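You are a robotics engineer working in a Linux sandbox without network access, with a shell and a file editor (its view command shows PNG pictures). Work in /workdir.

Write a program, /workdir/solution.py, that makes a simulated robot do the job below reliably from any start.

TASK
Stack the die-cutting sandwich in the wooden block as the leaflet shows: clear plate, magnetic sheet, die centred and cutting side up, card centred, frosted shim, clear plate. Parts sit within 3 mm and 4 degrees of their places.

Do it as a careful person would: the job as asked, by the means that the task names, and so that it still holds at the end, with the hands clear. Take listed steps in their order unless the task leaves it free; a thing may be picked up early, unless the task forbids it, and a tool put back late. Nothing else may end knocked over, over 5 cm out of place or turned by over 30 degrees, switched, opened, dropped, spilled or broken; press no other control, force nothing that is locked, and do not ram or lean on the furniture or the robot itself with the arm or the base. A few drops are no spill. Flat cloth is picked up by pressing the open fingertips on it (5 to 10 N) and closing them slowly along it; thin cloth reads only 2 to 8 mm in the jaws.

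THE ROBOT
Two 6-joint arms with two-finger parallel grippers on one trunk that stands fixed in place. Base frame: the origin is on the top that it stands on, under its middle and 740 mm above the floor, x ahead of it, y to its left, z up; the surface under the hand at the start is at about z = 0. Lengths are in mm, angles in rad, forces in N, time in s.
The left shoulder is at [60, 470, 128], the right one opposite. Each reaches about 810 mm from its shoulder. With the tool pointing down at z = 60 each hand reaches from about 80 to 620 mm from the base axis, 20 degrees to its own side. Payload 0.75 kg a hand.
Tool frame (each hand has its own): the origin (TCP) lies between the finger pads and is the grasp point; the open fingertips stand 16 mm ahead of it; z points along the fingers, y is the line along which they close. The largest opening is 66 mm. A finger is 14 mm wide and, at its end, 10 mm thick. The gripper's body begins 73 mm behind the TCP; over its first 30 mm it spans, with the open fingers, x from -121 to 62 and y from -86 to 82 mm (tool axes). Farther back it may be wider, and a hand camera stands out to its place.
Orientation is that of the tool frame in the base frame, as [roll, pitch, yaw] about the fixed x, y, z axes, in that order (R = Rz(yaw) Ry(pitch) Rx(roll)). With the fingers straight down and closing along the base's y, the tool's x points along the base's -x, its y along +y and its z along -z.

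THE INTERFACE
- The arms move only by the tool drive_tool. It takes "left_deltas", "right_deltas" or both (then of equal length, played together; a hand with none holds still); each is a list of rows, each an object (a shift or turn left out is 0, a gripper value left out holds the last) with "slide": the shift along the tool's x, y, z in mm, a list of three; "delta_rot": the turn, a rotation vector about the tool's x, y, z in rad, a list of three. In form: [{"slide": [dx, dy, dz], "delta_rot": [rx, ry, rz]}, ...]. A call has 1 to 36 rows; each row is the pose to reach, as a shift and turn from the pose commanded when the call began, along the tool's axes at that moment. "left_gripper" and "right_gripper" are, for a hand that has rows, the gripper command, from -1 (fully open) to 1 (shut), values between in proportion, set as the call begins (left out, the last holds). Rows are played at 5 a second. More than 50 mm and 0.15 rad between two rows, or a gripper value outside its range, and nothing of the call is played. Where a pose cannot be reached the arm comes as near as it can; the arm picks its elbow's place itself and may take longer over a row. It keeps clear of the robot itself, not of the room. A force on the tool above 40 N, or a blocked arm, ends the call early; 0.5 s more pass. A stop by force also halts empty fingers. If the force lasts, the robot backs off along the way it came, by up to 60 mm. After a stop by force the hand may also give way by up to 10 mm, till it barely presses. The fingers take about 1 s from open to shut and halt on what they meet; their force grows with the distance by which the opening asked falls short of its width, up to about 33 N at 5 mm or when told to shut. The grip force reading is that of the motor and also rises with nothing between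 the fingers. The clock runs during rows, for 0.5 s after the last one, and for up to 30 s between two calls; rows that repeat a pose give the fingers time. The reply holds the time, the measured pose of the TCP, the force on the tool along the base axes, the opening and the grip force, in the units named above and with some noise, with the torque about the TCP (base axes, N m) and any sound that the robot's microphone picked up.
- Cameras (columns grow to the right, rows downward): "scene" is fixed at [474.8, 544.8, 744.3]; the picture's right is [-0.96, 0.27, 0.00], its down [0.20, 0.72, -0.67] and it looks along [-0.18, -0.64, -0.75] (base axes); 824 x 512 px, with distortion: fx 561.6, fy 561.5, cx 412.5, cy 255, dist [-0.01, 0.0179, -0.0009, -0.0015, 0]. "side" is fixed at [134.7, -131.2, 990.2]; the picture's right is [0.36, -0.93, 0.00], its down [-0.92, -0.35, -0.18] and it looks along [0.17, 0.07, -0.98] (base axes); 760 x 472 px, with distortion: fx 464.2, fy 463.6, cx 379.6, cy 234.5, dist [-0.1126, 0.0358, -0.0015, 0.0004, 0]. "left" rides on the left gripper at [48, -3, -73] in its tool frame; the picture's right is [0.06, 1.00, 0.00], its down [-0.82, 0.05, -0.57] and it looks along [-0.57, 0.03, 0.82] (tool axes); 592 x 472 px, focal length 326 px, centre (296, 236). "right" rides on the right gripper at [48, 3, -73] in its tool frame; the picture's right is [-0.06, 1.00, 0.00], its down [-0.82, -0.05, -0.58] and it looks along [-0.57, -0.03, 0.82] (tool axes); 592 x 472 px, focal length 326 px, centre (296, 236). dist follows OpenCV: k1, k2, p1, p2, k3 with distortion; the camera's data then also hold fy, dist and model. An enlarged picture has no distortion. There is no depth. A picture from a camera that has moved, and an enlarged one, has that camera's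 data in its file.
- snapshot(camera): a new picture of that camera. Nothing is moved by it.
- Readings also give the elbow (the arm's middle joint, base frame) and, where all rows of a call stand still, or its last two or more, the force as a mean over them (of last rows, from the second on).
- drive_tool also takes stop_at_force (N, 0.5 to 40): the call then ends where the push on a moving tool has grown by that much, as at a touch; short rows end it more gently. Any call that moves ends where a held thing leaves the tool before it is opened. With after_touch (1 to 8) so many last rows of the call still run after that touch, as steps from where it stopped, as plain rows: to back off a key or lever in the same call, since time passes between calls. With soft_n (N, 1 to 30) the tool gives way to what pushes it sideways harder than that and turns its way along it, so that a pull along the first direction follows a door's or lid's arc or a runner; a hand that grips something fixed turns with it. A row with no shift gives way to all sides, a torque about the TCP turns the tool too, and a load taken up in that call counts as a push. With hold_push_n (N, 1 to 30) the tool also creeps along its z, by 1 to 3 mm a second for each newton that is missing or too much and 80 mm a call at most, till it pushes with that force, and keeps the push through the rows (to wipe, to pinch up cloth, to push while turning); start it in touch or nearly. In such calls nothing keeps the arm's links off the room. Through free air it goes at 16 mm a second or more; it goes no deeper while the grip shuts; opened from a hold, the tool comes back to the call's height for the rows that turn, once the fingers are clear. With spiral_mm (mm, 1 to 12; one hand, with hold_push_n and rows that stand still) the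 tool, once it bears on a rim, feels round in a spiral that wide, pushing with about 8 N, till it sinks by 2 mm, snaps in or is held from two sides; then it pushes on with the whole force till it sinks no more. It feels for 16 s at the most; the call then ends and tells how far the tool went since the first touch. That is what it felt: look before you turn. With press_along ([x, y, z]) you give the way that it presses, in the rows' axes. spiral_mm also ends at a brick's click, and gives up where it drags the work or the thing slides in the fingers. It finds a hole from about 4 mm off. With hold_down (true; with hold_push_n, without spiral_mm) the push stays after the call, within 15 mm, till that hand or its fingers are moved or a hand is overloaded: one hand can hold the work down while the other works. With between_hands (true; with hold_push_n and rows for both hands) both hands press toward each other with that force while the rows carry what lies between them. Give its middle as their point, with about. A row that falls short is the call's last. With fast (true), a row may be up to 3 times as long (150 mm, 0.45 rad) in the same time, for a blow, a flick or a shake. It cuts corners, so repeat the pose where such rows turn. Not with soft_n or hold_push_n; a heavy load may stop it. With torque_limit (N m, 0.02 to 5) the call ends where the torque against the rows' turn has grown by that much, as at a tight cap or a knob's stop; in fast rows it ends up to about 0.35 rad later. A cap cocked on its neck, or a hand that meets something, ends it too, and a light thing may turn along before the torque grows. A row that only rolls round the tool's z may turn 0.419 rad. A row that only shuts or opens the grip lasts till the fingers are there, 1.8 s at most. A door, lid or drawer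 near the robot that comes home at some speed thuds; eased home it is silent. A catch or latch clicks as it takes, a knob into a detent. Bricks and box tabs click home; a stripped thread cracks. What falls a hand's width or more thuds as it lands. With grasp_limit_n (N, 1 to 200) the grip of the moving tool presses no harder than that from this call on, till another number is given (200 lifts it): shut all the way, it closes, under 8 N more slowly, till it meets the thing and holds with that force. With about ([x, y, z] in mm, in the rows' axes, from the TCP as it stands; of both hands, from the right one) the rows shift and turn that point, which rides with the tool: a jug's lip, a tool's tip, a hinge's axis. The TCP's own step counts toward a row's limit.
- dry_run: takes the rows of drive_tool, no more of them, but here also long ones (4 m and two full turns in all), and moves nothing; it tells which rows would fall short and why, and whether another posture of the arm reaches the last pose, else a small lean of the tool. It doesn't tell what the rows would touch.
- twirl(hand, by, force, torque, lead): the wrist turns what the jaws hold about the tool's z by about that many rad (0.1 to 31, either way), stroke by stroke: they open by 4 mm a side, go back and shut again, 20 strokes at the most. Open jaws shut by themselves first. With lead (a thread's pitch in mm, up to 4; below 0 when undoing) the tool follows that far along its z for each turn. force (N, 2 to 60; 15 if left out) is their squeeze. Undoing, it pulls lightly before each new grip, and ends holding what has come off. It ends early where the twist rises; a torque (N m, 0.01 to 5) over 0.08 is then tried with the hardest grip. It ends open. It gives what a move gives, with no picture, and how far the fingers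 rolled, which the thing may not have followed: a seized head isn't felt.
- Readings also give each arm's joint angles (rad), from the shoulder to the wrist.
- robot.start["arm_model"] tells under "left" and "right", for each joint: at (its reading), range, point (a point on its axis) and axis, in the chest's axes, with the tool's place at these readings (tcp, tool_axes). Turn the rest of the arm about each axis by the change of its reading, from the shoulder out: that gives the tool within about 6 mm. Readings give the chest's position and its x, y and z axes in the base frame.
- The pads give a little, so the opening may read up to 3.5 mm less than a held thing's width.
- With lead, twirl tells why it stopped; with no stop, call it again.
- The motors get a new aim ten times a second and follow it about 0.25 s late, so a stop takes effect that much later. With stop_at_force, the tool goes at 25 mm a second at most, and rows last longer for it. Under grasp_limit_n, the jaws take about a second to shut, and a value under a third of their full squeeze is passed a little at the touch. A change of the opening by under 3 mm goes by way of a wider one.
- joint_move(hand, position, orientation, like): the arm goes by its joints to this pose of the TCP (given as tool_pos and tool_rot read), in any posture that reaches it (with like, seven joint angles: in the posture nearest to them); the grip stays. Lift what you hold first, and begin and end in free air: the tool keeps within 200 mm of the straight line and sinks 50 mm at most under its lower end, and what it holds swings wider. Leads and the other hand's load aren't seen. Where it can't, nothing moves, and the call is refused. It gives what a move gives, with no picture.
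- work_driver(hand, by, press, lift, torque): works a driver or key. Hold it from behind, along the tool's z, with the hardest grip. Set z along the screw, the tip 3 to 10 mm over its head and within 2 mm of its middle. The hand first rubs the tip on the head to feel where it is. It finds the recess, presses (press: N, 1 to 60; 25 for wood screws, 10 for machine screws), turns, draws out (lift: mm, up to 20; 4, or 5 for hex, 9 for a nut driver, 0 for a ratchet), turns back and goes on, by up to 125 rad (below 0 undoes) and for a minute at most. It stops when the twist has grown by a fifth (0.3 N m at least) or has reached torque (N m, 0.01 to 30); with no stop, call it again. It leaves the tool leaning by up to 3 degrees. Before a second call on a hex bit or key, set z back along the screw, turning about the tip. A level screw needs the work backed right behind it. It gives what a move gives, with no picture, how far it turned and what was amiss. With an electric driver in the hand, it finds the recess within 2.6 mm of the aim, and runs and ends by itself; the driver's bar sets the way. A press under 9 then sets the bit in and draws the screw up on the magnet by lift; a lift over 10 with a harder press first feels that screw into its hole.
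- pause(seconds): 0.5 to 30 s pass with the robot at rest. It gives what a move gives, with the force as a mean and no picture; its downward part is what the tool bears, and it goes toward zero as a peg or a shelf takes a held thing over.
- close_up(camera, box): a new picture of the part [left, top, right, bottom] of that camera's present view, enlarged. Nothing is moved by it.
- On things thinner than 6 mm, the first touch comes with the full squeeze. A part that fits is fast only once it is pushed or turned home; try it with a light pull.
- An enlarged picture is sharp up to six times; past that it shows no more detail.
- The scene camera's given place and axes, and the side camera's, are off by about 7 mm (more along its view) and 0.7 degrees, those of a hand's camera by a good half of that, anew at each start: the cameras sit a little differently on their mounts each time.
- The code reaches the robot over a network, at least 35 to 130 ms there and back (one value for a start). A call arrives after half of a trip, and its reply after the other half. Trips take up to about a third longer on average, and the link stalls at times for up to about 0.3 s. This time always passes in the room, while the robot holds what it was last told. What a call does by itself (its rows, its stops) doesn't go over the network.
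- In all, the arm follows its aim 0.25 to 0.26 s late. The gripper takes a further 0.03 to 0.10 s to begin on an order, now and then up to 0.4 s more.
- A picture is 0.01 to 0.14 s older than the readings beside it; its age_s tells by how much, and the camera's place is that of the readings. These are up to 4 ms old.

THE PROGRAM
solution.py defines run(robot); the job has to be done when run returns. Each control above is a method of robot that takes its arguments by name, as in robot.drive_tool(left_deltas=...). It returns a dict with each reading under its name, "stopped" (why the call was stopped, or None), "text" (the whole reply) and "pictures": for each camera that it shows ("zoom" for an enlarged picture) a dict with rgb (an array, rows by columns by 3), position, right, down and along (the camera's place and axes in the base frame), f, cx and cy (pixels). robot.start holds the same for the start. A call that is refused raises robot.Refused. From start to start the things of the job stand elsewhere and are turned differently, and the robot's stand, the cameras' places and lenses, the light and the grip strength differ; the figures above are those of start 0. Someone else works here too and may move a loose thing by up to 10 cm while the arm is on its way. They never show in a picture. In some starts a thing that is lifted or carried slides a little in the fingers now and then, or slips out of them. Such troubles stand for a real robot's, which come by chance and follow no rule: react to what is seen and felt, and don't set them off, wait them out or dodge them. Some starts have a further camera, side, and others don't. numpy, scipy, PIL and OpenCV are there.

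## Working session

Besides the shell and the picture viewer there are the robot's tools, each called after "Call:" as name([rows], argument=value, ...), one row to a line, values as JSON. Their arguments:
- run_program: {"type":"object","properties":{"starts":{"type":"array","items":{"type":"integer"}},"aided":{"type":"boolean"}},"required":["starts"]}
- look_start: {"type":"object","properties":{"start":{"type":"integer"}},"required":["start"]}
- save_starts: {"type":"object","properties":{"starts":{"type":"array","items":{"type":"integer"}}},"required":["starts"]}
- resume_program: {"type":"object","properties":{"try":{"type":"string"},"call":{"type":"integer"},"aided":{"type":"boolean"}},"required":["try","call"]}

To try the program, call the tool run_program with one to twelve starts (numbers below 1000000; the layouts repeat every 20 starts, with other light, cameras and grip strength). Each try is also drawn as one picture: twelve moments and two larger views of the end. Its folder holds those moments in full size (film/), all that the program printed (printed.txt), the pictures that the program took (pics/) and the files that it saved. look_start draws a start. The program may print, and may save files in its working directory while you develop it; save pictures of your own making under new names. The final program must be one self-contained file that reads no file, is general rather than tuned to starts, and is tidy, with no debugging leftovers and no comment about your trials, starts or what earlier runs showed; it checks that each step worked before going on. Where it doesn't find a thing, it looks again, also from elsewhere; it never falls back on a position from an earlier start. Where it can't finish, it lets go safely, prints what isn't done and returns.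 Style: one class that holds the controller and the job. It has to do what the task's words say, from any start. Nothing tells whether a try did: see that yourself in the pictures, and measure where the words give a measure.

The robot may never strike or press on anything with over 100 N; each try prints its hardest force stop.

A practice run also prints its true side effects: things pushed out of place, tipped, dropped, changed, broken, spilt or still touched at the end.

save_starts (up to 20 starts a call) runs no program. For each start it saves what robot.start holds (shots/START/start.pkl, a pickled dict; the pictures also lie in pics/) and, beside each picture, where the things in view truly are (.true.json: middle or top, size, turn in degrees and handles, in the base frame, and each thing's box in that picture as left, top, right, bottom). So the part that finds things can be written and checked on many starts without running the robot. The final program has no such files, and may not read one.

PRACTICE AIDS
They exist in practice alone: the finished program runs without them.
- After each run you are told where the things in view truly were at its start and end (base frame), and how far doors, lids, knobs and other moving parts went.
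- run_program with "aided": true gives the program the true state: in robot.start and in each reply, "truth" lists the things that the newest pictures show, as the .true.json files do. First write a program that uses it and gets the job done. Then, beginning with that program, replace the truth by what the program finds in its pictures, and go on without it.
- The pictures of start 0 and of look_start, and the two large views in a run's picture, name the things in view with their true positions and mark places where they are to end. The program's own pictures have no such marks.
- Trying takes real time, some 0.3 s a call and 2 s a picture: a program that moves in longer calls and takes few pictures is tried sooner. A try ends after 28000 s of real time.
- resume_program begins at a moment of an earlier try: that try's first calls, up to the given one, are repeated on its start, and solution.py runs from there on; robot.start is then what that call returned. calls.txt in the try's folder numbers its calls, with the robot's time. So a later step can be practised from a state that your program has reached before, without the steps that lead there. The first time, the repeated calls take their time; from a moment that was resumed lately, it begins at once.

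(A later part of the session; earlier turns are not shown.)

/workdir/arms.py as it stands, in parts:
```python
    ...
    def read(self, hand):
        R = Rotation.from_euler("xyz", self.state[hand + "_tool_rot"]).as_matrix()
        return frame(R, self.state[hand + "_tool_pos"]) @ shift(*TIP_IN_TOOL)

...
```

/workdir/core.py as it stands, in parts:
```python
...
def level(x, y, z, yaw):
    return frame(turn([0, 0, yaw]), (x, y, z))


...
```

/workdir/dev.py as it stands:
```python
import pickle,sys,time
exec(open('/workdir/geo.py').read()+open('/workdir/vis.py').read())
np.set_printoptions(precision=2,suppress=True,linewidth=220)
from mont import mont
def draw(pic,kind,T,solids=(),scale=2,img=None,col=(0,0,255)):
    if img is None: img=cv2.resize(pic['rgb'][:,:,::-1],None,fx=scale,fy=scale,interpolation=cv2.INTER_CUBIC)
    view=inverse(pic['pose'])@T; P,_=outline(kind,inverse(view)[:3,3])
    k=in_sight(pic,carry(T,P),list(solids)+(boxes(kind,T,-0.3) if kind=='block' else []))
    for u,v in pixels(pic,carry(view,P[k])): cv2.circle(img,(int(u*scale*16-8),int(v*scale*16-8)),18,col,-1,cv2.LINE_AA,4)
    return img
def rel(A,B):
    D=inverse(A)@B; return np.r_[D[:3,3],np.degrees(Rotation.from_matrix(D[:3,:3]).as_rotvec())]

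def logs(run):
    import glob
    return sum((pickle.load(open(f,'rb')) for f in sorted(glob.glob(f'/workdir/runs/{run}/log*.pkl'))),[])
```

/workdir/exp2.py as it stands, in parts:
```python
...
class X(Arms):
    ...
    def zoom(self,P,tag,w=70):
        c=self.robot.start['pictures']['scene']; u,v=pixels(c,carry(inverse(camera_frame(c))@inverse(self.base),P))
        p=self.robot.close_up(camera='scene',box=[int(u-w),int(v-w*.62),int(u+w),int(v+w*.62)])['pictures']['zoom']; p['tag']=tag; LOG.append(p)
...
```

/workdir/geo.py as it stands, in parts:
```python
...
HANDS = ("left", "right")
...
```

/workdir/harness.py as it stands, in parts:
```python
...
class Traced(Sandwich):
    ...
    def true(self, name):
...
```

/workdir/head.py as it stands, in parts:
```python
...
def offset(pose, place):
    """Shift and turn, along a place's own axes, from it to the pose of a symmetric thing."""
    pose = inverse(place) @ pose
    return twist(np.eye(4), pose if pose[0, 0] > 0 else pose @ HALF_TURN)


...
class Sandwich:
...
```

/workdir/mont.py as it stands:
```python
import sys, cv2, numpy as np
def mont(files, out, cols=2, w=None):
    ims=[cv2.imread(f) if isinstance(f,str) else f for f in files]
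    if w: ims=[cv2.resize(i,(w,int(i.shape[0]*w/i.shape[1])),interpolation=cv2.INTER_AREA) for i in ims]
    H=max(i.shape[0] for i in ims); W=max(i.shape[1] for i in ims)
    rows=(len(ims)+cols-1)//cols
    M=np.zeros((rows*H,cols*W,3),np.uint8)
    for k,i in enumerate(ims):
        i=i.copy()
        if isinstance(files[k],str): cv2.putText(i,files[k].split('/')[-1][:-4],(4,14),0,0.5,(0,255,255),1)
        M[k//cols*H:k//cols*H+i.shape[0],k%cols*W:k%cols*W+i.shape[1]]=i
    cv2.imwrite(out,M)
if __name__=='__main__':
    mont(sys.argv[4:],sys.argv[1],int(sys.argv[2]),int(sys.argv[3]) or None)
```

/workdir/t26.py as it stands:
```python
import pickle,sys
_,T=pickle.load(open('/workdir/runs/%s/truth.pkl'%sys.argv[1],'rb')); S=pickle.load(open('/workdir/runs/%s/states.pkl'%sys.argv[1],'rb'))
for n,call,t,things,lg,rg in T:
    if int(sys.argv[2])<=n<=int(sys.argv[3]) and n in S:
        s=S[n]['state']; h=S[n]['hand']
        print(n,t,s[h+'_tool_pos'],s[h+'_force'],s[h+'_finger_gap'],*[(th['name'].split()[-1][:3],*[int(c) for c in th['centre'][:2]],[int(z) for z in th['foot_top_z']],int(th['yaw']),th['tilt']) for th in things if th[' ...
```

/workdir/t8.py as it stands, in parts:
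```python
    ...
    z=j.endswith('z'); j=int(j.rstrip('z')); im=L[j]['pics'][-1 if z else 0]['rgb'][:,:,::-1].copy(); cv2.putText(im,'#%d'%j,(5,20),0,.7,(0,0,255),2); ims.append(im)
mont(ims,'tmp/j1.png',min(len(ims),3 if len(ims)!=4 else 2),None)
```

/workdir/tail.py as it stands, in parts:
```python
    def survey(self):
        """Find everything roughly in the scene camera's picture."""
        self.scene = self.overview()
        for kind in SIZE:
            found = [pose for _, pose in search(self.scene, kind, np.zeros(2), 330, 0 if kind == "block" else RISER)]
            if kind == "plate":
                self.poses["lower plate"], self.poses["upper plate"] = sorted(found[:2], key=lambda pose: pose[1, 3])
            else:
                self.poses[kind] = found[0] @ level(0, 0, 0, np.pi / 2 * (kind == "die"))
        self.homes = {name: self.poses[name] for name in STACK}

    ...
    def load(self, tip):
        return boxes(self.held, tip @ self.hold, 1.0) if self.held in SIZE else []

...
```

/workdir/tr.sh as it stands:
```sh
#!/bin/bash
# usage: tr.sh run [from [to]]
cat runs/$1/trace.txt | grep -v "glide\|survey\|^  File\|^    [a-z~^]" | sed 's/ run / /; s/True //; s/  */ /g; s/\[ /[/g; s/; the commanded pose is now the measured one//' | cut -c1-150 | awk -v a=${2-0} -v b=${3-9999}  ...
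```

View /workdir/runs/033_start4/film.png

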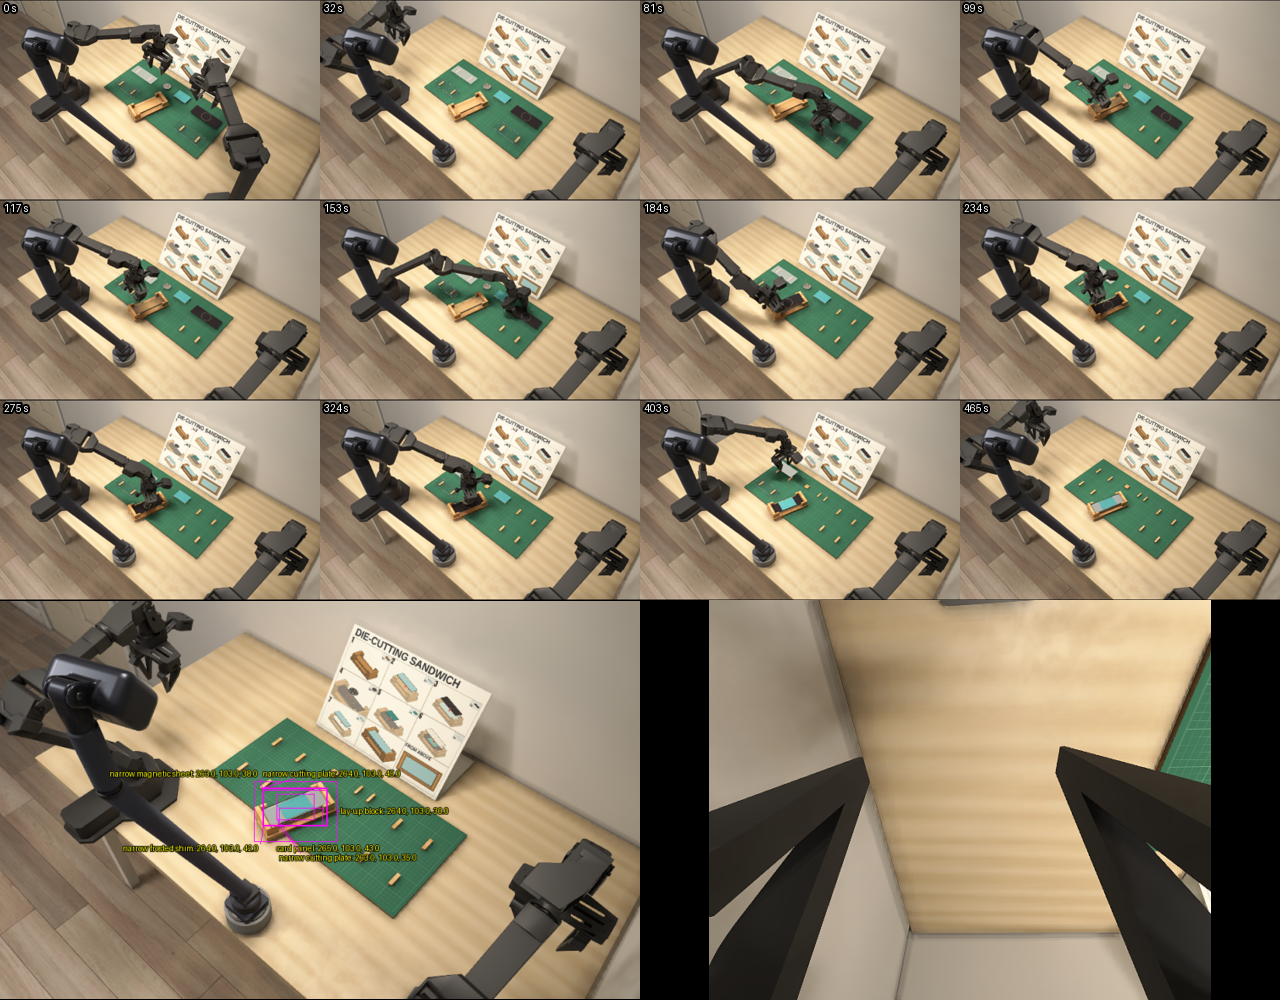

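```bash
cd /workdir && grep "gate\|OFFSET\|recognise upper\|recognise shim" runs/033_start4/trace.txt | tail -6; ./tr.sh 033_start17 300 375 | grep -v "align\|jaws\|settle\|options" | tail -32; python t26.py 033_start17 225 262 block plate shim | sed 's/, /,/g' | cut -d' ' -f1,2,3,5- | tail -12 | cut -c1-230
```

```text
421 recognise shim [-92.54  42.27  31.81] [  0.15  -0.98 -20.68] 1.0
421 OFFSET shim [ 0.18  0.65  0.    0.    0.   -0.08] True
425 recognise upper plate [-74.8 210.1   8. ] [  0.     0.   -89.97] 1.0
455 gate upper plate [-0.86 -0.09  0.9 ] [-0.27 -0.31  0.22]
459 recognise upper plate [-93.05  41.87  32.81] [  0.15  -0.98 -20.89] 1.0
459 OFFSET upper plate [ 0.  0.  0. -0.  0. -0.] True
300 gate upper plate [-0.07 -0.47 2.02] [-0.38 -0.41 0.26]
 >> 219 drive_tool plate2 (0.0 0.0) z [44.0, 47.0] yaw 0 tilt 0
 >> 219 drive_tool sheet (0.0 0.0) z [38.0, 39.0] yaw 0 tilt 0
 >> 219 drive_tool die (1.0 -0.2) z [40.0, 42.0] yaw 0 tilt 0
 >> 219 drive_tool panel (-1.0 0.2) z [42.0, 43.0] yaw 0 tilt 0
 >> 219 drive_tool shim (0.0 0.0) z [43.0, 44.0] yaw 0 tilt 0
 >> 219 drive_tool plate (-1.0 0.2) z [35.0, 38.0] yaw 0 tilt 0
302 rise [-86.22 18.79 53.22] 63.1
304 look #45 c222 locate view [-3.49 2.84 0.76] [0.69 -0.96 1.68] tip [-99.93 76.19 95.93] gap 66.2
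304 recognise upper plate [-86.92 19.28 34. ] [0. 0. -80.27] 0.0
304 seek upper plate 1 [-86.89 20.68 36. ] [-5.75 6.96 -79.95] 0.31
320 look #46 c225 seek view [-3.44 4.01 0.73] [1.05 -0.92 1.83] tip [-26.91 63.24 101.14] gap 66.2
320 seek upper plate 2 [-78.36 -25.71 36.91] [-0.81 -3.5 -79.3 ] 0.28
334 look #47 c228 seek view [-2.52 1.73 1.21] [0.43 -1.09 1.98] tip [-135.26 -3.36 106.38] gap 66.2
347 look #48 c230 seek view [-4.51 3.56 0.69] [0.98 -0.89 1.66] tip [-74.06 157.46 102.13] gap 66.2
347 seek upper plate 1 [-90.99 48.81 33.95] [1.04 4.65 -81.58] 0.81
364 look #49 c233 seek view [-3.59 2.48 0.67] [0.7 -0.93 1.71] tip [-110.81 89.6 105.15] gap 66.2
364 seek upper plate 2 [-91.76 47. 33.98] [2.31 0.1 -79.9 ] 0.15
241 415.3 [309.0,122.0,140.3] 66.2 ('blo',269,39,[9,52],-81,0) ('pla',269,39,[44,47],-81,0) ('shi',269,39,[43,44],-81,0) ('pla',269,40,[35,38],-81,0)
242 420.3 [215.4,483.6,260.1] 66.2 ('blo',269,39,[9,52],-81,0) ('pla',269,39,[44,47],-81,0) ('shi',269,39,[43,44],-81,0) ('pla',269,40,[35,38],-81,0)
244 425.8 [243.8,-253.3,131.3] 65.9 ('blo',269,39,[9,52],-81,0) ('pla',269,39,[44,47],-81,0) ('shi',269,39,[43,44],-81,0) ('pla',269,40,[35,38],-81,0)
246 440.5 [373.2,-245.1,132.3] 65.9 ('blo',269,39,[9,52],-81,0) ('pla',269,39,[44,47],-81,0) ('shi',269,39,[43,44],-81,0) ('pla',269,40,[35,38],-81,0)
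248 454.9 [386.4,-158.0,134.2] 65.9 ('blo',269,39,[9,52],-81,0) ('pla',269,39,[44,47],-81,0) ('shi',269,39,[43,44],-81,0) ('pla',269,40,[35,38],-81,0)
250 470.1 [472.7,-242.0,133.5] 65.9 ('blo',269,39,[9,52],-81,0) ('pla',269,39,[44,47],-81,0) ('shi',269,39,[43,44],-81,0) ('pla',269,40,[35,38],-81,0)
252 481.1 [470.0,-245.0,147.9] 65.9 ('blo',269,39,[9,52],-81,0) ('pla',269,39,[44,47],-81,0) ('shi',269,39,[43,44],-81,0) ('pla',269,40,[35,38],-81,0)
253 485.4 [211.9,-490.9,266.5] 65.9 ('blo',269,39,[9,52],-81,0) ('pla',269,39,[44,47],-81,0) ('shi',269,39,[43,44],-81,0) ('pla',269,40,[35,38],-81,0)
254 490.0 [432.9,82.5,132.0] 66.2 ('blo',269,39,[9,52],-81,0) ('pla',269,39,[44,47],-81,0) ('shi',269,39,[43,44],-81,0) ('pla',269,40,[35,38],-81,0)
256 508.4 [188.3,-20.7,125.9] 66.2 ('blo',269,39,[9,52],-81,0) ('pla',269,39,[44,47],-81,0) ('shi',269,39,[43,44],-81,0) ('pla',269,40,[35,38],-81,0)
258 524.0 [255.0,96.9,118.0] 66.2 ('blo',269,39,[9,52],-81,0) ('pla',269,39,[44,47],-81,0) ('shi',269,39,[43,44],-81,0) ('pla',269,40,[35,38],-81,0)
261 535.7 [327.4,78.3,125.3] 66.2 ('blo',269,39,[9,52],-81,0) ('pla',269,39,[44,47],-81,0) ('shi',269,39,[43,44],-81,0) ('pla',269,40,[35,38],-81,0)
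```

```bash
cd /workdir && ./tr.sh 033_start12 345 480 | grep -v "align\|jaws\|settle\|options\|held\|rise" | head -48
```

```text
345 look #53 c266 locate view [-3.1 -12.89 1.33] [-2.8 1.96 2.2 ] tip [-95. 57.45 96.2 ] gap 65.8
345 recognise card [-87.65 2.07 31.98] [0. 0. -86.65] 1.0
345 OFFSET card [-0.88 0.21 0. 0. 0. 0.28] True
345 plan shim 0.07 left [-0. 0. 0.] [0. 0.] 180.0 12 7.0
349 look #54 c268 locate view [1.97 -11.31 0.5 ] [-3.29 -0.22 2.41] tip [57.45 252.42 75.5 ] gap 65.8
349 recognise shim [55.11 210.19 8. ] [0. 0. 90.] 1.0
349 plan shim 0.07 left [-0. 0. 0.] [0. 0.] 180.0 12 7.0
350 look #55 c270 pick hover [1.68 -11.89 0.27] [-3.27 0.1 2.59] tip [50.17 213.63 58.13] gap 65.8
353 look #56 c272 step pick [2.13 -11.63 0.39] [-3.2 -0.06 2.84] tip [55.43 210.09 20.4 ] gap 65.8
353 hover shim [55.07 210.1 8. ] 1.0
362 shut shim 55.1 [-0.23 0.02 -6.9 ] 8.0
369 look #57 c283 place carry_over [-1.99 -13.08 1.43] [-2.81 1.87 2.28] tip [-91.17 6.49 60.84] gap 55.1
371 look #58 c286 place sight_in [-1.99 -12.86 1.45] [-2.84 1.95 2.35] tip [-88.67 2.35 45.56] gap 55.1
371 block [0.12 0.35 0. 0. 0. -0. ] 0.79
375 look #59 c292 place sight_in [-1.75 -12.66 1.52] [-2.74 1.95 2.35] tip [-87.44 2.35 38.82] gap 55.1
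375 block [0.11 -0.55 0. 0. 0. -0. ] 0.85
380 gate shim [-0.97 0. 0.24] [-0.24 -0.2 -0.34]
 >> 297 drive_tool panel (-1.0 -1.0) z [41.0, 42.0] yaw 1 tilt 0
 >> 297 drive_tool shim (0.0 0.0) z [42.0, 43.0] yaw 1 tilt 0
383 look #60 c299 locate view [-2.87 -12.89 1.47] [-2.88 1.92 2.1 ] tip [-93.19 59.51 97.32] gap 65.7
383 recognise shim [-87.17 0.49 32.49] [0. 0. -86.89] 0.5
383 seek shim 1 [-87.51 1.38 34.09] [0.16 -0.07 -86.84] 0.9
398 look #61 c301 seek view [-0.47 -12.72 1.12] [-3.12 1.62 1.96] tip [-22.33 36.47 101.79] gap 65.7
398 seek shim 2 [-87.4 0.87 33.71] [-0.24 0.37 -86.87] 0.9
398 veiled card [-0.32 -0.37 0.1 ] 0.0
398 OFFSET shim [-0.06 0.54 2.16 -0.39 0.09 -0.01] True
398 FOUND shim #60-61 [-87, 1, 34] -87 0 TRUE ([-87, 0, 34], -86, 0)
398 plan upper plate 1.88 left [-0. 0. 0.43] [-5. 0.] 180.0 12 6.0
410 look #62 c303 locate view [-2.17 -14.23 1.03] [-3.28 0.73 2.39] tip [-79.24 249.73 74.18] gap 65.7
410 recognise upper plate [-74.74 210.14 8. ] [0. 0. 89.99] 1.0
410 plan upper plate 1.88 left [-0. 0. 0.43] [-5. 0.] 180.0 12 6.0
411 look #63 c305 pick hover [-2.97 -14.09 -0.22] [-3.14 0.97 2.54] tip [-77.51 216.54 55.97] gap 65.7
414 look #64 c307 step pick [-2.59 -13.85 -0.13] [-2.99 0.93 2.81] tip [-74.03 209.75 21.62] gap 65.7
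414 hover upper plate [-74.81 210.08 8. ] 1.0
423 shut upper plate 55.2 [-0.25 0.01 -6.45] 8.0
429 look #65 c318 place carry_over [-2.6 -12.94 0.4 ] [-2.79 1.95 2.22] tip [-87.13 8.45 60.43] gap 55.2
432 look #66 c321 place sight_in [-2.5 -12.75 0.69] [-2.69 2.01 2.28] tip [-88.17 1.06 45.18] gap 55.2
432 block [0.05 0.95 0. 0. 0. 0. ] 0.0
435 look #67 c324 locate view [-2.69 -12.96 1.45] [-2.88 1.92 2.19] tip [-92.19 60.37 92.13] gap 55.2
435 recognise block [-87.8 1.19 0. ] [0. 0. -86.92] 0.92
437 look #68 c326 place carry_over [-2.47 -13.03 0.39] [-2.8 1.96 2.16] tip [-87.72 8.17 53.7 ] gap 55.2
437 slid? [0.13 -0.01 -5.9 0.52 -1.76 0.15] 1.0 0.44
445 look #69 c331 place sight_in [-2.65 -12.84 0.46] [-2.8 2.02 2.27] tip [-87.5 2.9 48.92] gap 55.2
445 block [0.06 0.79 0. 0. 0. 0. ] 0.0
 >> 333 drive_tool plate2 (-1.0 0.0) z [46.0, 50.0] yaw 0 tilt 0
447 look #70 c335 place sight_in [-2.6 -12.85 0.43] [-2.73 2. 2.25] tip [-87.54 2.38 37.59] gap 55.2
447 block [0.02 0.75 0. 0. 0. 0. ] 0.0
 >> 336 drive_tool plate2 (-1.0 0.0) z [43.0, 48.0] yaw 0 tilt 1
```

```bash
cd /workdir && ./tr.sh 033_start12 447 475 | grep -v "align\|jaws\|options\|held" | head -20; ./tr.sh 033_start12 900 940 | head -20; python - <<'P'
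from dev import *
ims=[]
for r,idx in (('033_start17',(45,-45)),('033_start12',(66,71,-71,60))):
    L=logs(r)
    for j in idx:
        im=cv2.resize(L[abs(j)]['pics'][-1 if j<0 else 0]['rgb'][:,:,::-1].copy(),(592,472),interpolation=cv2.INTER_AREA); cv2.putText(im,r[4:]+'#%d'%j,(5,20),0,.7,(0,0,255),2); ims.append(im)
mont(ims,'tmp/j1.png',3,None)
P
```

```text
447 look #70 c335 place sight_in [-2.6 -12.85 0.43] [-2.73 2. 2.25] tip [-87.54 2.38 37.59] gap 55.2
447 block [0.02 0.75 0. 0. 0. 0. ] 0.0
 >> 336 drive_tool plate2 (-1.0 0.0) z [43.0, 48.0] yaw 0 tilt 1
 >> 336 drive_tool sheet (0.0 0.0) z [38.0, 39.0] yaw 1 tilt 0
 >> 336 drive_tool die (0.0 0.0) z [39.0, 41.0] yaw 1 tilt 0
 >> 336 drive_tool panel (-1.0 0.0) z [41.0, 43.0] yaw 1 tilt 1
 >> 336 drive_tool shim (-1.0 0.0) z [42.0, 45.0] yaw 0 tilt 2
 >> 336 drive_tool plate (0.0 0.0) z [35.0, 38.0] yaw 0 tilt 0
 >> 337 drive_tool plate2 (-1.0 0.0) z [43.0, 47.0] yaw 0 tilt 0
 >> 337 drive_tool die (-0.0 -1.0) z [39.0, 41.0] yaw 1 tilt 0
 >> 337 drive_tool panel (1.0 2.0) z [41.0, 42.0] yaw 2 tilt 0
 >> 337 drive_tool shim (-1.0 0.0) z [42.0, 44.0] yaw 0 tilt 0
 >> 337 drive_tool plate (-0.0 -1.0) z [35.0, 38.0] yaw 1 tilt 0
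450 settle [-87.38 1.86 33.28]
450 gate upper plate [-0.51 -0.18 1.91] [-0.08 0.08 0.15]
 >> 338 drive_tool sheet (0.0 0.0) z [38.0, 39.0] yaw 1 tilt 0
 >> 338 drive_tool plate (-0.0 -1.0) z [35.0, 38.0] yaw 1 tilt 0
452 rise [-87.76 3.13 44.05] 63.2
453 look #71 c341 locate view [-2.81 -12.88 1.31] [-2.89 1.78 2.45] tip [-93.24 62.99 66.3 ] gap 66.1
453 recognise upper plate [-87.8 1.19 30.87] [0. 0. -86.92] 0.0
915 FOUND upper plate #71-96 [-88, 1, 32] -87 25 TRUE ([-113, -4, 43], -82, 71)
TROUBLE the left arm was stopped: stopped in row 20 (left hand): the force on the tool passed its limit at 40 N (the readings are from after the stop)
920 look #97 c405 locate view [-2.64 -12.7 1.02] [-2.81 1.93 2.11] tip [-85.88 65. 91.84] gap 65.9
920 recognise upper plate [-87.8 1.19 30.87] [0. 0. -86.92] 1.0
920 veiled card [2.2 -1.46 6.42] 0.23
920 OFFSET upper plate [0. 0. 0. 0. 0. -0.] True
not done: []
```

View /workdir/tmp/j1.png

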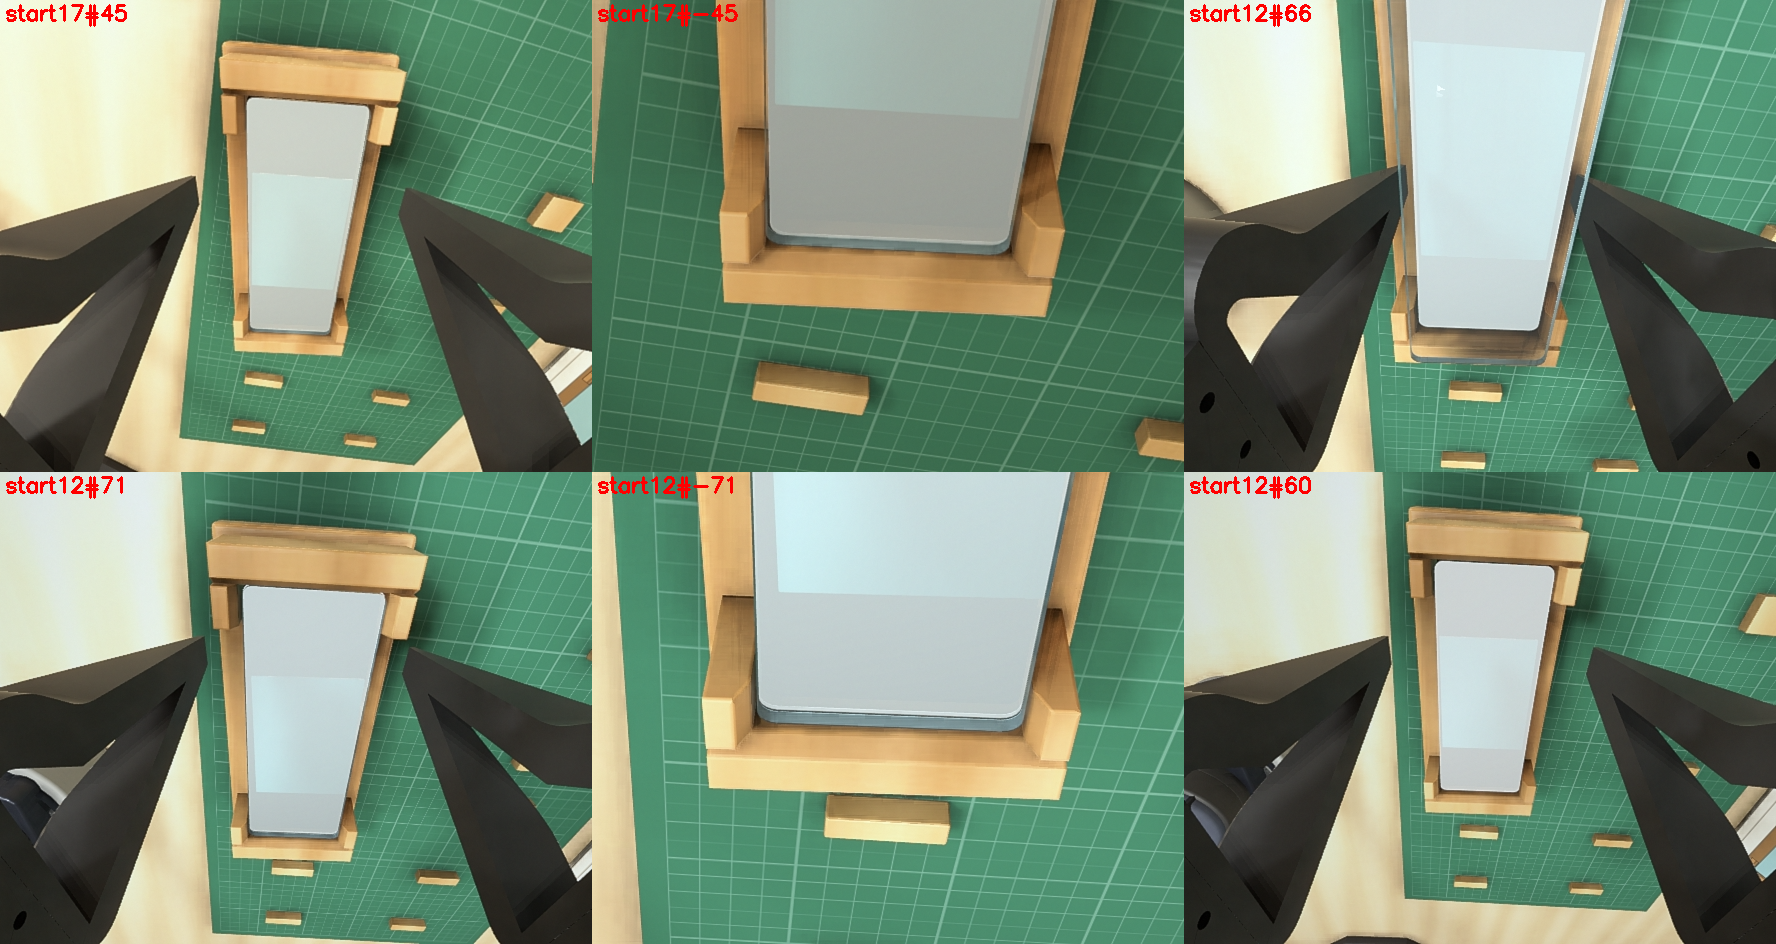

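```bash
cd /workdir && python - <<'P'
from dev import *
L=logs('033_start12')
for j in (60,66,67,70,71,72): print(j,L[j]['poses']['block'][:3,3],L[j]['poses']['upper plate'][:3,3],np.linalg.det(L[j]['poses']['block'][:3,:3]),L[j]['tip'][:3,3])
print(L[71]['poses']['block']); print(np.linalg.det(L[71]['base'][:3,:3]))
for r in ('033_start17','033_start4'):
    L=logs(r); print([round(np.linalg.det(l['poses']['block'][:3,:3]),4) for l in L[::4]][:16])
P
```

```text
60 [-87.59   0.98   0.  ] [-76. 212.   8.] 0.9934617431755318 [-93.19  59.51  97.32]
66 [-87.93   0.78   0.  ] [-74.81 210.08   8.  ] 0.9426713960012368 [-88.17   1.06  45.18]
67 [-87.93   0.78   0.  ] [-74.81 210.08   8.  ] 0.9426713960012368 [-92.19  60.37  92.13]
70 [-87.8    1.19   0.  ] [-74.81 210.08   8.  ] 0.8886293608389207 [-87.54   2.38  37.59]
71 [-87.8    1.19   0.  ] [-87.8    1.19  30.87] 0.8886293608389207 [-93.24  62.99  66.3 ]
72 [-87.8    1.19   0.  ] [-87.8    1.19  30.87] 0.8886293608389207 [-68.22 143.21  67.24]
[[  0.05   0.99   0.   -87.8 ]
 [ -0.99   0.05   0.     1.19]
 [  0.     0.     0.91   0.  ]
 [  0.     0.     0.     1.  ]]
0.9999999999999997
[np.float64(1.0), np.float64(1.0), np.float64(1.0), np.float64(1.0), np.float64(1.0), np.float64(1.0), np.float64(1.0), np.float64(1.0), np.float64(1.0), np.float64(1.0), np.float64(1.0), np.float64(1.0), np.float64(1.0), np.float64(0.9997), np.float64(0.9992), np.float64(0.9926)]
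[np.float64(1.0), np.float64(1.0), np.float64(1.0), np.float64(1.0), np.float64(1.0), np.float64(1.0), np.float64(1.0), np.float64(1.0), np.float64(1.0), np.float64(1.0), np.float64(1.0), np.float64(1.0), np.float64(1.0), np.float64(1.0), np.float64(1.0), np.float64(1.0)]
```

```bash
cd /workdir && cat > off.py <<'P'
from dev import *
exec(open('head.py').read()+open('arms.py').read()+open('tail.py').read())
def state(run,j=None,call=None):
    L=logs(run); S=pickle.load(open(f'runs/{run}/states.pkl','rb'))
    x=Sandwich.__new__(Sandwich); x.__dict__.update(S[call or min(S,key=lambda n:abs(S[n]['state']['time_s']-L[j]['t']))]); x.note=print
    if j is not None: x.poses=dict(L[j]['poses']); x.homes=dict(L[j]['homes']); x.held=L[j]['held']; x.hold=L[j]['hold']
    x.first={h:L[0]['pics'][0] for h in HANDS}
    return x,L
P
./tr.sh 033_start14 0 76 | cut -c1-170; python - <<'P'
from off import *
x,L=state('033_start14',5)
for k,p in x.poses.items(): print(k,p[:3,3],np.degrees(offset(p,level(0,0,0,0))[3:]), x.homes[k][:3,3] if k in x.homes else '')
P
grep -h "gate" runs/033*/trace.txt runs/028*/trace.txt | sed 's/\[/ /g; s/\]/ /g; s/upper plate/upper/; s/lower plate/lower/' | awk '{print $6}' | sort -n | tr '\n' ' '
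```

```text
 >> 1 drive_tool block (274.0, 5.0, 31.0, -90.0, 0)
8 plan lower plate 8.53 left [38. 0. 0.85] [10. 0.] 180.0 12 7.0
27 anchor [10.76 -20.15] [0 50 0]
27 look #0 c5 locate view [0. 0. 0.15] [-3.5 1.78 -0.32] tip [-30. 71.57 100.15] gap 66.2
27 recognise block [-44.74 -10.85 0. ] [0. 0. 89.93] 0.4
27 seek block 1 [-44.79 0.21 0. ] [0. 0. 89.89] 0.89
34 look #1 c7 seek view [-2.74 1.02 -0.85] [-3. 2.53 -0.31] tip [-114.77 41.64 98.44] gap 66.2
34 seek block 2 [-44.83 -10.97 0. ] [0. 0. 89.94] 0.41
42 look #2 c9 seek view [0.43 0.43 -0.63] [-3.34 1.88 -0.93] tip [16.64 31.08 101.16] gap 66.2
42 FOUND block #0-2 [-45, 0, 21] -90 0 TRUE ([-45, 1, 22], -90, 0)
58 look #3 c11 locate view [-1.4 -0.03 -0.92] [-3.32 1.61 0.4 ] tip [-78.02 173.38 70.51] gap 66.2
58 recognise lower plate [-79.17 144.92 29.45] [-10.5 11.19 86.62] 0.08
58 options ([-116, 31, 5, 5], 0.58) ([-75, 210, 8, 1], 0.9) ([-74, 212, 11, 0], 0.48) ([-112, 10, 31, 25], 0.0) ([-116, 43, 8, 8], 0.04)
58 seek lower plate 1 [-74.81 210.3 7.98] [-0.68 -0.44 89.98] 0.9
74 look #4 c13 seek view [-0.34 -0.65 -0.8 ] [-3.53 1.29 0.1 ] tip [-76.2 249.18 102.47] gap 66.2
74 options ([-75, 210, 8, 0], 0.9) ([-75, 212, 11, 0], 0.54) ([-74, 174, 10, 9], -0.1) ([-75, 247, 7, 4], 0.62) ([-75, 210, 8, 0], 0.9) ([-75, 210, 11
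74 seek lower plate 2 [-74.75 210.15 8.05] [-0.02 -0.29 89.98] 0.9
74 FOUND lower plate #3-4 [-75, 210, 10] 90 0 TRUE ([-74, 211, 10], -90, 0)
74 DRAG lower plate left [57.15 33.01 0. ] [-64.12 210.14 11.08]
lower plate [-74.75 210.15   8.05] [-0.02 -0.29 89.98] [-76. 130.   8.]
upper plate [-76. 182.   8.] [ 0.  0. 90.] [-76. 182.   8.]
magnet [-270.  188.    8.] [ 0.  0. 84.] [-270.  188.    8.]
die [77. 31.  8.] [ 0.  0. 90.] [77. 31.  8.]
card [ 80. -76.   8.] [ 0.  0. 90.] [ 80. -76.   8.]
shim [ 56. 182.   8.] [ 0.  0. 90.] [ 56. 182.   8.]
block [-44.9    0.01   0.  ] [  0.     0.   -89.99] 
-0.35 -0.27 -0.25 -0.22 -0.21 -0.2 -0.19 -0.19 -0.19 -0.18 -0.16 -0.15 -0.14 -0.09 -0.08 -0.08 -0.07 -0.07 -0.03 0.02 0.03 0.04 0.05 0.07 0.08 0.11 0.12 0.12 0.13 0.14 0.15 0.15 0.19 0.2 0.24 0.29 0.3 0.34 0.4 0.42 0.43 0.44 0.44 0.47 0.48 0.51 0.52 0.52 0.6 0.6 0.63 0.64 0.65 0.66 0.69 0.69 0.7 0.74 0.75 0.75 0.77 0.78 0.88 0.9 0.9 0.93 0.94 0.95 0.99 0.99 1.02 1.03 1.04 1.11 1.15 1.26 1.26 1.28 1.29 1.37 1.44 1.48 1.5 1.7 1.91 1.97 1.98 2.02 
```

```bash
cd /workdir && ls runs/033_start14/pics | head -12; python - <<'P'
from dev import *
import glob
ims=[]
for s in (14,15,4,17):
    f=sorted(glob.glob(f'runs/033_start{s}/pics/*zoom.png'))[0]; im=cv2.imread(f); print(f,im.shape); im=cv2.resize(im,(824,512),interpolation=cv2.INTER_AREA); cv2.putText(im,str(s),(5,20),0,.7,(0,0,255),2); ims.append(im)
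mont(ims,'tmp/j1.png',2,None)
P
```

```text
000_left.json
000_left.png
000_right.json
000_right.png
000_scene.json
000_scene.png
000_side.json
000_side.png
004_zoom.json
004_zoom.png
007_left.json
007_left.png
runs/033_start14/pics/004_zoom.png (511, 824, 3)
runs/033_start15/pics/004_zoom.png (511, 824, 3)
runs/033_start4/pics/004_zoom.png (511, 824, 3)
runs/033_start17/pics/004_zoom.png (511, 824, 3)
```

View /workdir/tmp/j1.png

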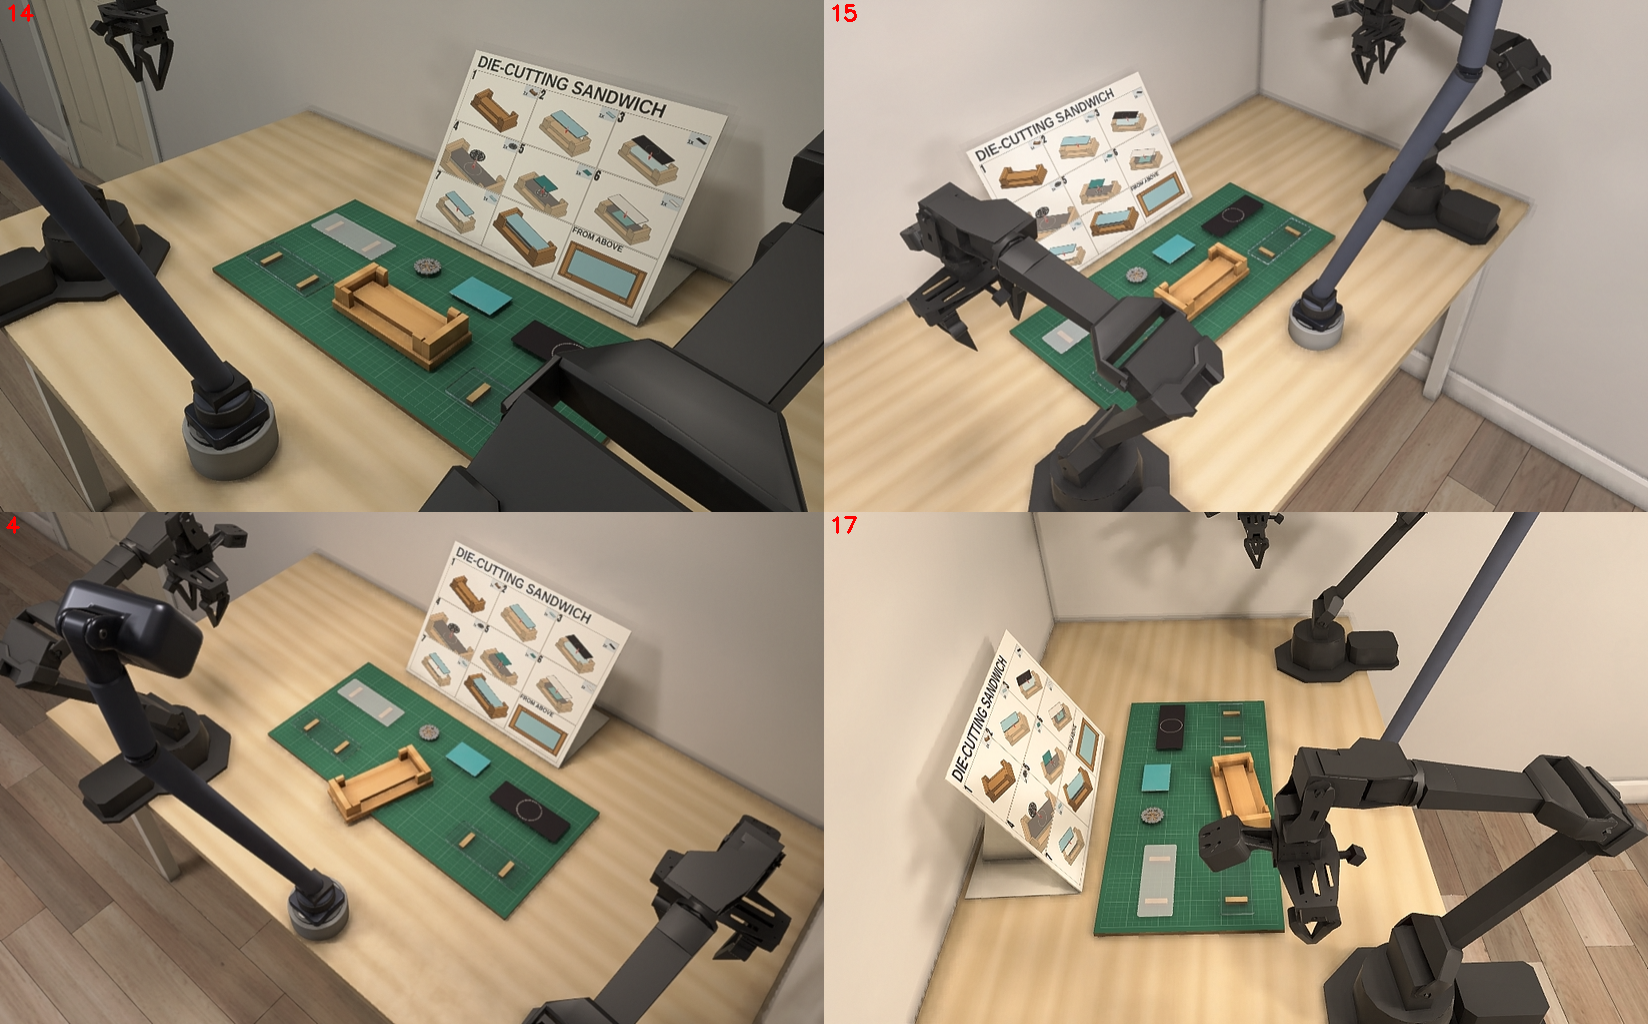

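Call:
save_starts(starts=[100,101,102,103,104,105,106,107,108,109,110,111,112,113,114,115,116,117,118,119])

```text
shots/100: start.pkl, pics/000_scene.true.json, pics/000_right.true.json, pics/000_left.true.json, pics/000_side.true.json
shots/101: start.pkl, pics/000_scene.true.json, pics/000_right.true.json, pics/000_left.true.json, pics/000_side.true.json
shots/102: start.pkl, pics/000_scene.true.json, pics/000_right.true.json, pics/000_left.true.json, pics/000_side.true.json
shots/103: start.pkl, pics/000_scene.true.json, pics/000_right.true.json, pics/000_left.true.json, pics/000_side.true.json
shots/104: start.pkl, pics/000_scene.true.json, pics/000_right.true.json, pics/000_left.true.json, pics/000_side.true.json
shots/105: start.pkl, pics/000_scene.true.json, pics/000_right.true.json, pics/000_left.true.json, pics/000_side.true.json
shots/106: start.pkl, pics/000_scene.true.json, pics/000_right.true.json, pics/000_left.true.json, pics/000_side.true.json
shots/107: start.pkl, pics/000_scene.true.json, pics/000_right.true.json, pics/000_left.true.json, pics/000_side.true.json
shots/108: start.pkl, pics/000_scene.true.json, pics/000_right.true.json, pics/000_left.true.json, pics/000_side.true.json
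shots/109: start.pkl, pics/000_scene.true.json, pics/000_right.true.json, pics/000_left.true.json, pics/000_side.true.json
shots/110: start.pkl, pics/000_scene.true.json, pics/000_right.true.json, pics/000_left.true.json, pics/000_side.true.json
shots/111: start.pkl, pics/000_scene.true.json, pics/000_right.true.json, pics/000_left.true.json, pics/000_side.true.json
shots/112: start.pkl, pics/000_scene.true.json, pics/000_right.true.json, pics/000_left.true.json, pics/000_side.true.json
shots/113: start.pkl, pics/000_scene.true.json, pics/000_right.true.json, pics/000_left.true.json, pics/000_side.true.json
shots/114: start.pkl, pics/000_scene.true.json, pics/000_right.true.json, pics/000_left.true.json, pics/000_side.true.json
shots/115: start.pkl, pics/000_scene.true.json, pics/000_right.true.json, pics/000_left.true.json, pics/000_side.true.json
shots/116: start.pkl, pics/000_scene.true.json, pics/000_right.true.json, pics/000_left.true.json, pics/000_side.true.json
shots/117: start.pkl, pics/000_scene.true.json, pics/000_right.true.json, pics/000_left.true.json, pics/000_side.true.json
shots/118: start.pkl, pics/000_scene.true.json, pics/000_right.true.json, pics/000_left.true.json, pics/000_side.true.json
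shots/119: start.pkl, pics/000_scene.true.json, pics/000_right.true.json, pics/000_left.true.json, pics/000_side.true.json
```

```bash
cd /workdir && python - <<'P'
from dev import *
import glob,json
for s in range(20):
    row=[]
    for k in (s,100+s):
        S=pickle.load(open(f'shots/{k}/start.pkl','rb')); p=S['pictures']['scene']
        t=json.load(open(glob.glob(f'shots/{k}/pics/*scene.true.json')[0])); t=t if isinstance(t,list) else t.get('things',t)
        b=[th for th in t if 'board' in th['name']]; bl=[th for th in t if 'block' in th['name']]
        row.append('%s f%d sh%s %s %s %s'%(np.round(p['position']).astype(int).tolist(),p['f'],np.round(S['arm_model']['left']['point'][1]).astype(int).tolist(),'side' in S['pictures'] and 'S' or '-',[int(v) for v in b[0]['centre'][:2]]+[b[0]['yaw']] if b else None,[int(v) for v in bl[0]['centre'][:2]] if bl else None))
    print(s,' | '.join(row))
P
```

```text
0 [475, 545, 744] f561 sh[60, 470, 0] S [366, -31, -89.0] [299, -50] | [-207, -545, 606] f676 sh[60, 470, 0] S [366, -31, -89.0] [299, -50]
1 [-110, -344, 868] f676 sh[60, 470, 0] S [242, 79, -95.0] [166, 103] | [-462, 848, 853] f676 sh[60, 470, 0] S [242, 79, -95.0] [166, 103]
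2 [-366, 548, 818] f676 sh[60, 470, 0] S None [181, -30] | [-73, -449, 926] f513 sh[60, 470, 0] S [217, -19, -89.0] [181, -30]
3 [-209, -490, 681] f676 sh[60, 470, 0] S [257, 43, -88.0] [175, 16] | [-252, 550, 641] f557 sh[60, 470, 0] S [257, 43, -88.0] [175, 16]
4 [-303, -457, 1064] f676 sh[60, 470, 0] S [355, 59, -92.0] [262, 98] | [611, 633, 671] f602 sh[60, 470, 0] S [355, 59, -92.0] [262, 98]
5 [-88, -385, 812] f676 sh[60, 470, 0] S [269, 73, -91.0] [202, 20] | [-90, -390, 817] f676 sh[60, 470, 0] S [270, 73, -91.0] [202, 20]
6 [-241, -490, 603] f676 sh[60, 470, 0] S [270, 70, -90.0] [221, 56] | [-174, -473, 684] f676 sh[60, 470, 0] S [270, 70, -90.0] [221, 56]
7 [460, 1286, 1030] f676 sh[60, 470, 0] S [259, 0, -90.0] [221, 19] | [-252, -564, 580] f676 sh[60, 470, 0] S [259, 0, -90.0] [221, 19]
8 [-203, -485, 639] f676 sh[60, 470, 0] S [270, 70, -90.0] [200, 84] | [-119, -373, 796] f676 sh[60, 470, 0] S [270, 70, -90.0] [200, 84]
9 [-191, -386, 752] f676 sh[60, 470, 0] S [270, 70, -90.0] [201, 49] | [270, 748, 643] f588 sh[60, 470, 0] S [270, 70, -90.0] [201, 49]
10 [-210, -502, 610] f676 sh[60, 470, 0] S [270, 70, -90.0] [225, 70] | [-45, -389, 824] f676 sh[60, 470, 0] S [270, 70, -90.0] [225, 70]
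11 [-316, -406, 1132] f676 sh[60, 470, 0] S [266, 72, -92.0] [221, 73] | [-195, -448, 694] f676 sh[60, 470, 0] S [266, 72, -92.0] [221, 73]
12 [-155, -446, 734] f676 sh[60, 470, 0] S [265, 65, -92.0] [220, 66] | [-181, -509, 646] f676 sh[60, 470, 0] S [265, 65, -92.0] [220, 66]
13 [-69, -368, 818] f676 sh[60, 470, 0] S [335, 38, -96.0] [263, 64] | [-175, -478, 646] f676 sh[60, 470, 0] S [335, 38, -96.0] [263, 64]
14 [-229, -509, 614] f676 sh[60, 470, 0] S [319, 4, -90.0] [274, 5] | [-52, -495, 812] f676 sh[60, 470, 0] S [319, 4, -90.0] [274, 5]
15 [-415, 733, 926] f676 sh[60, 470, 0] S [269, 64, -90.0] [224, 64] | [-239, -361, 739] f676 sh[60, 470, 0] S [269, 64, -90.0] [224, 64]
16 [-218, -481, 630] f676 sh[60, 470, 0] S [264, 67, -88.0] [220, 66] | [-151, -428, 743] f676 sh[60, 470, 0] S [264, 67, -88.0] [219, 66]
17 [302, 958, 885] f676 sh[60, 470, 0] S [356, 19, -91.0] [269, 40] | [354, 593, 770] f562 sh[60, 470, 0] S [356, 19, -91.0] [269, 40]
18 [-109, -289, 862] f676 sh[60, 470, 0] S [270, 70, -90.0] [225, 70] | [-257, -466, 612] f676 sh[60, 470, 0] S [270, 70, -90.0] [225, 70]
19 [-252, -463, 596] f676 sh[60, 470, 0] S [350, 46, -90.0] [225, 38] | [-209, -482, 623] f676 sh[60, 470, 0] S [350, 46, -90.0] [225, 38]
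```

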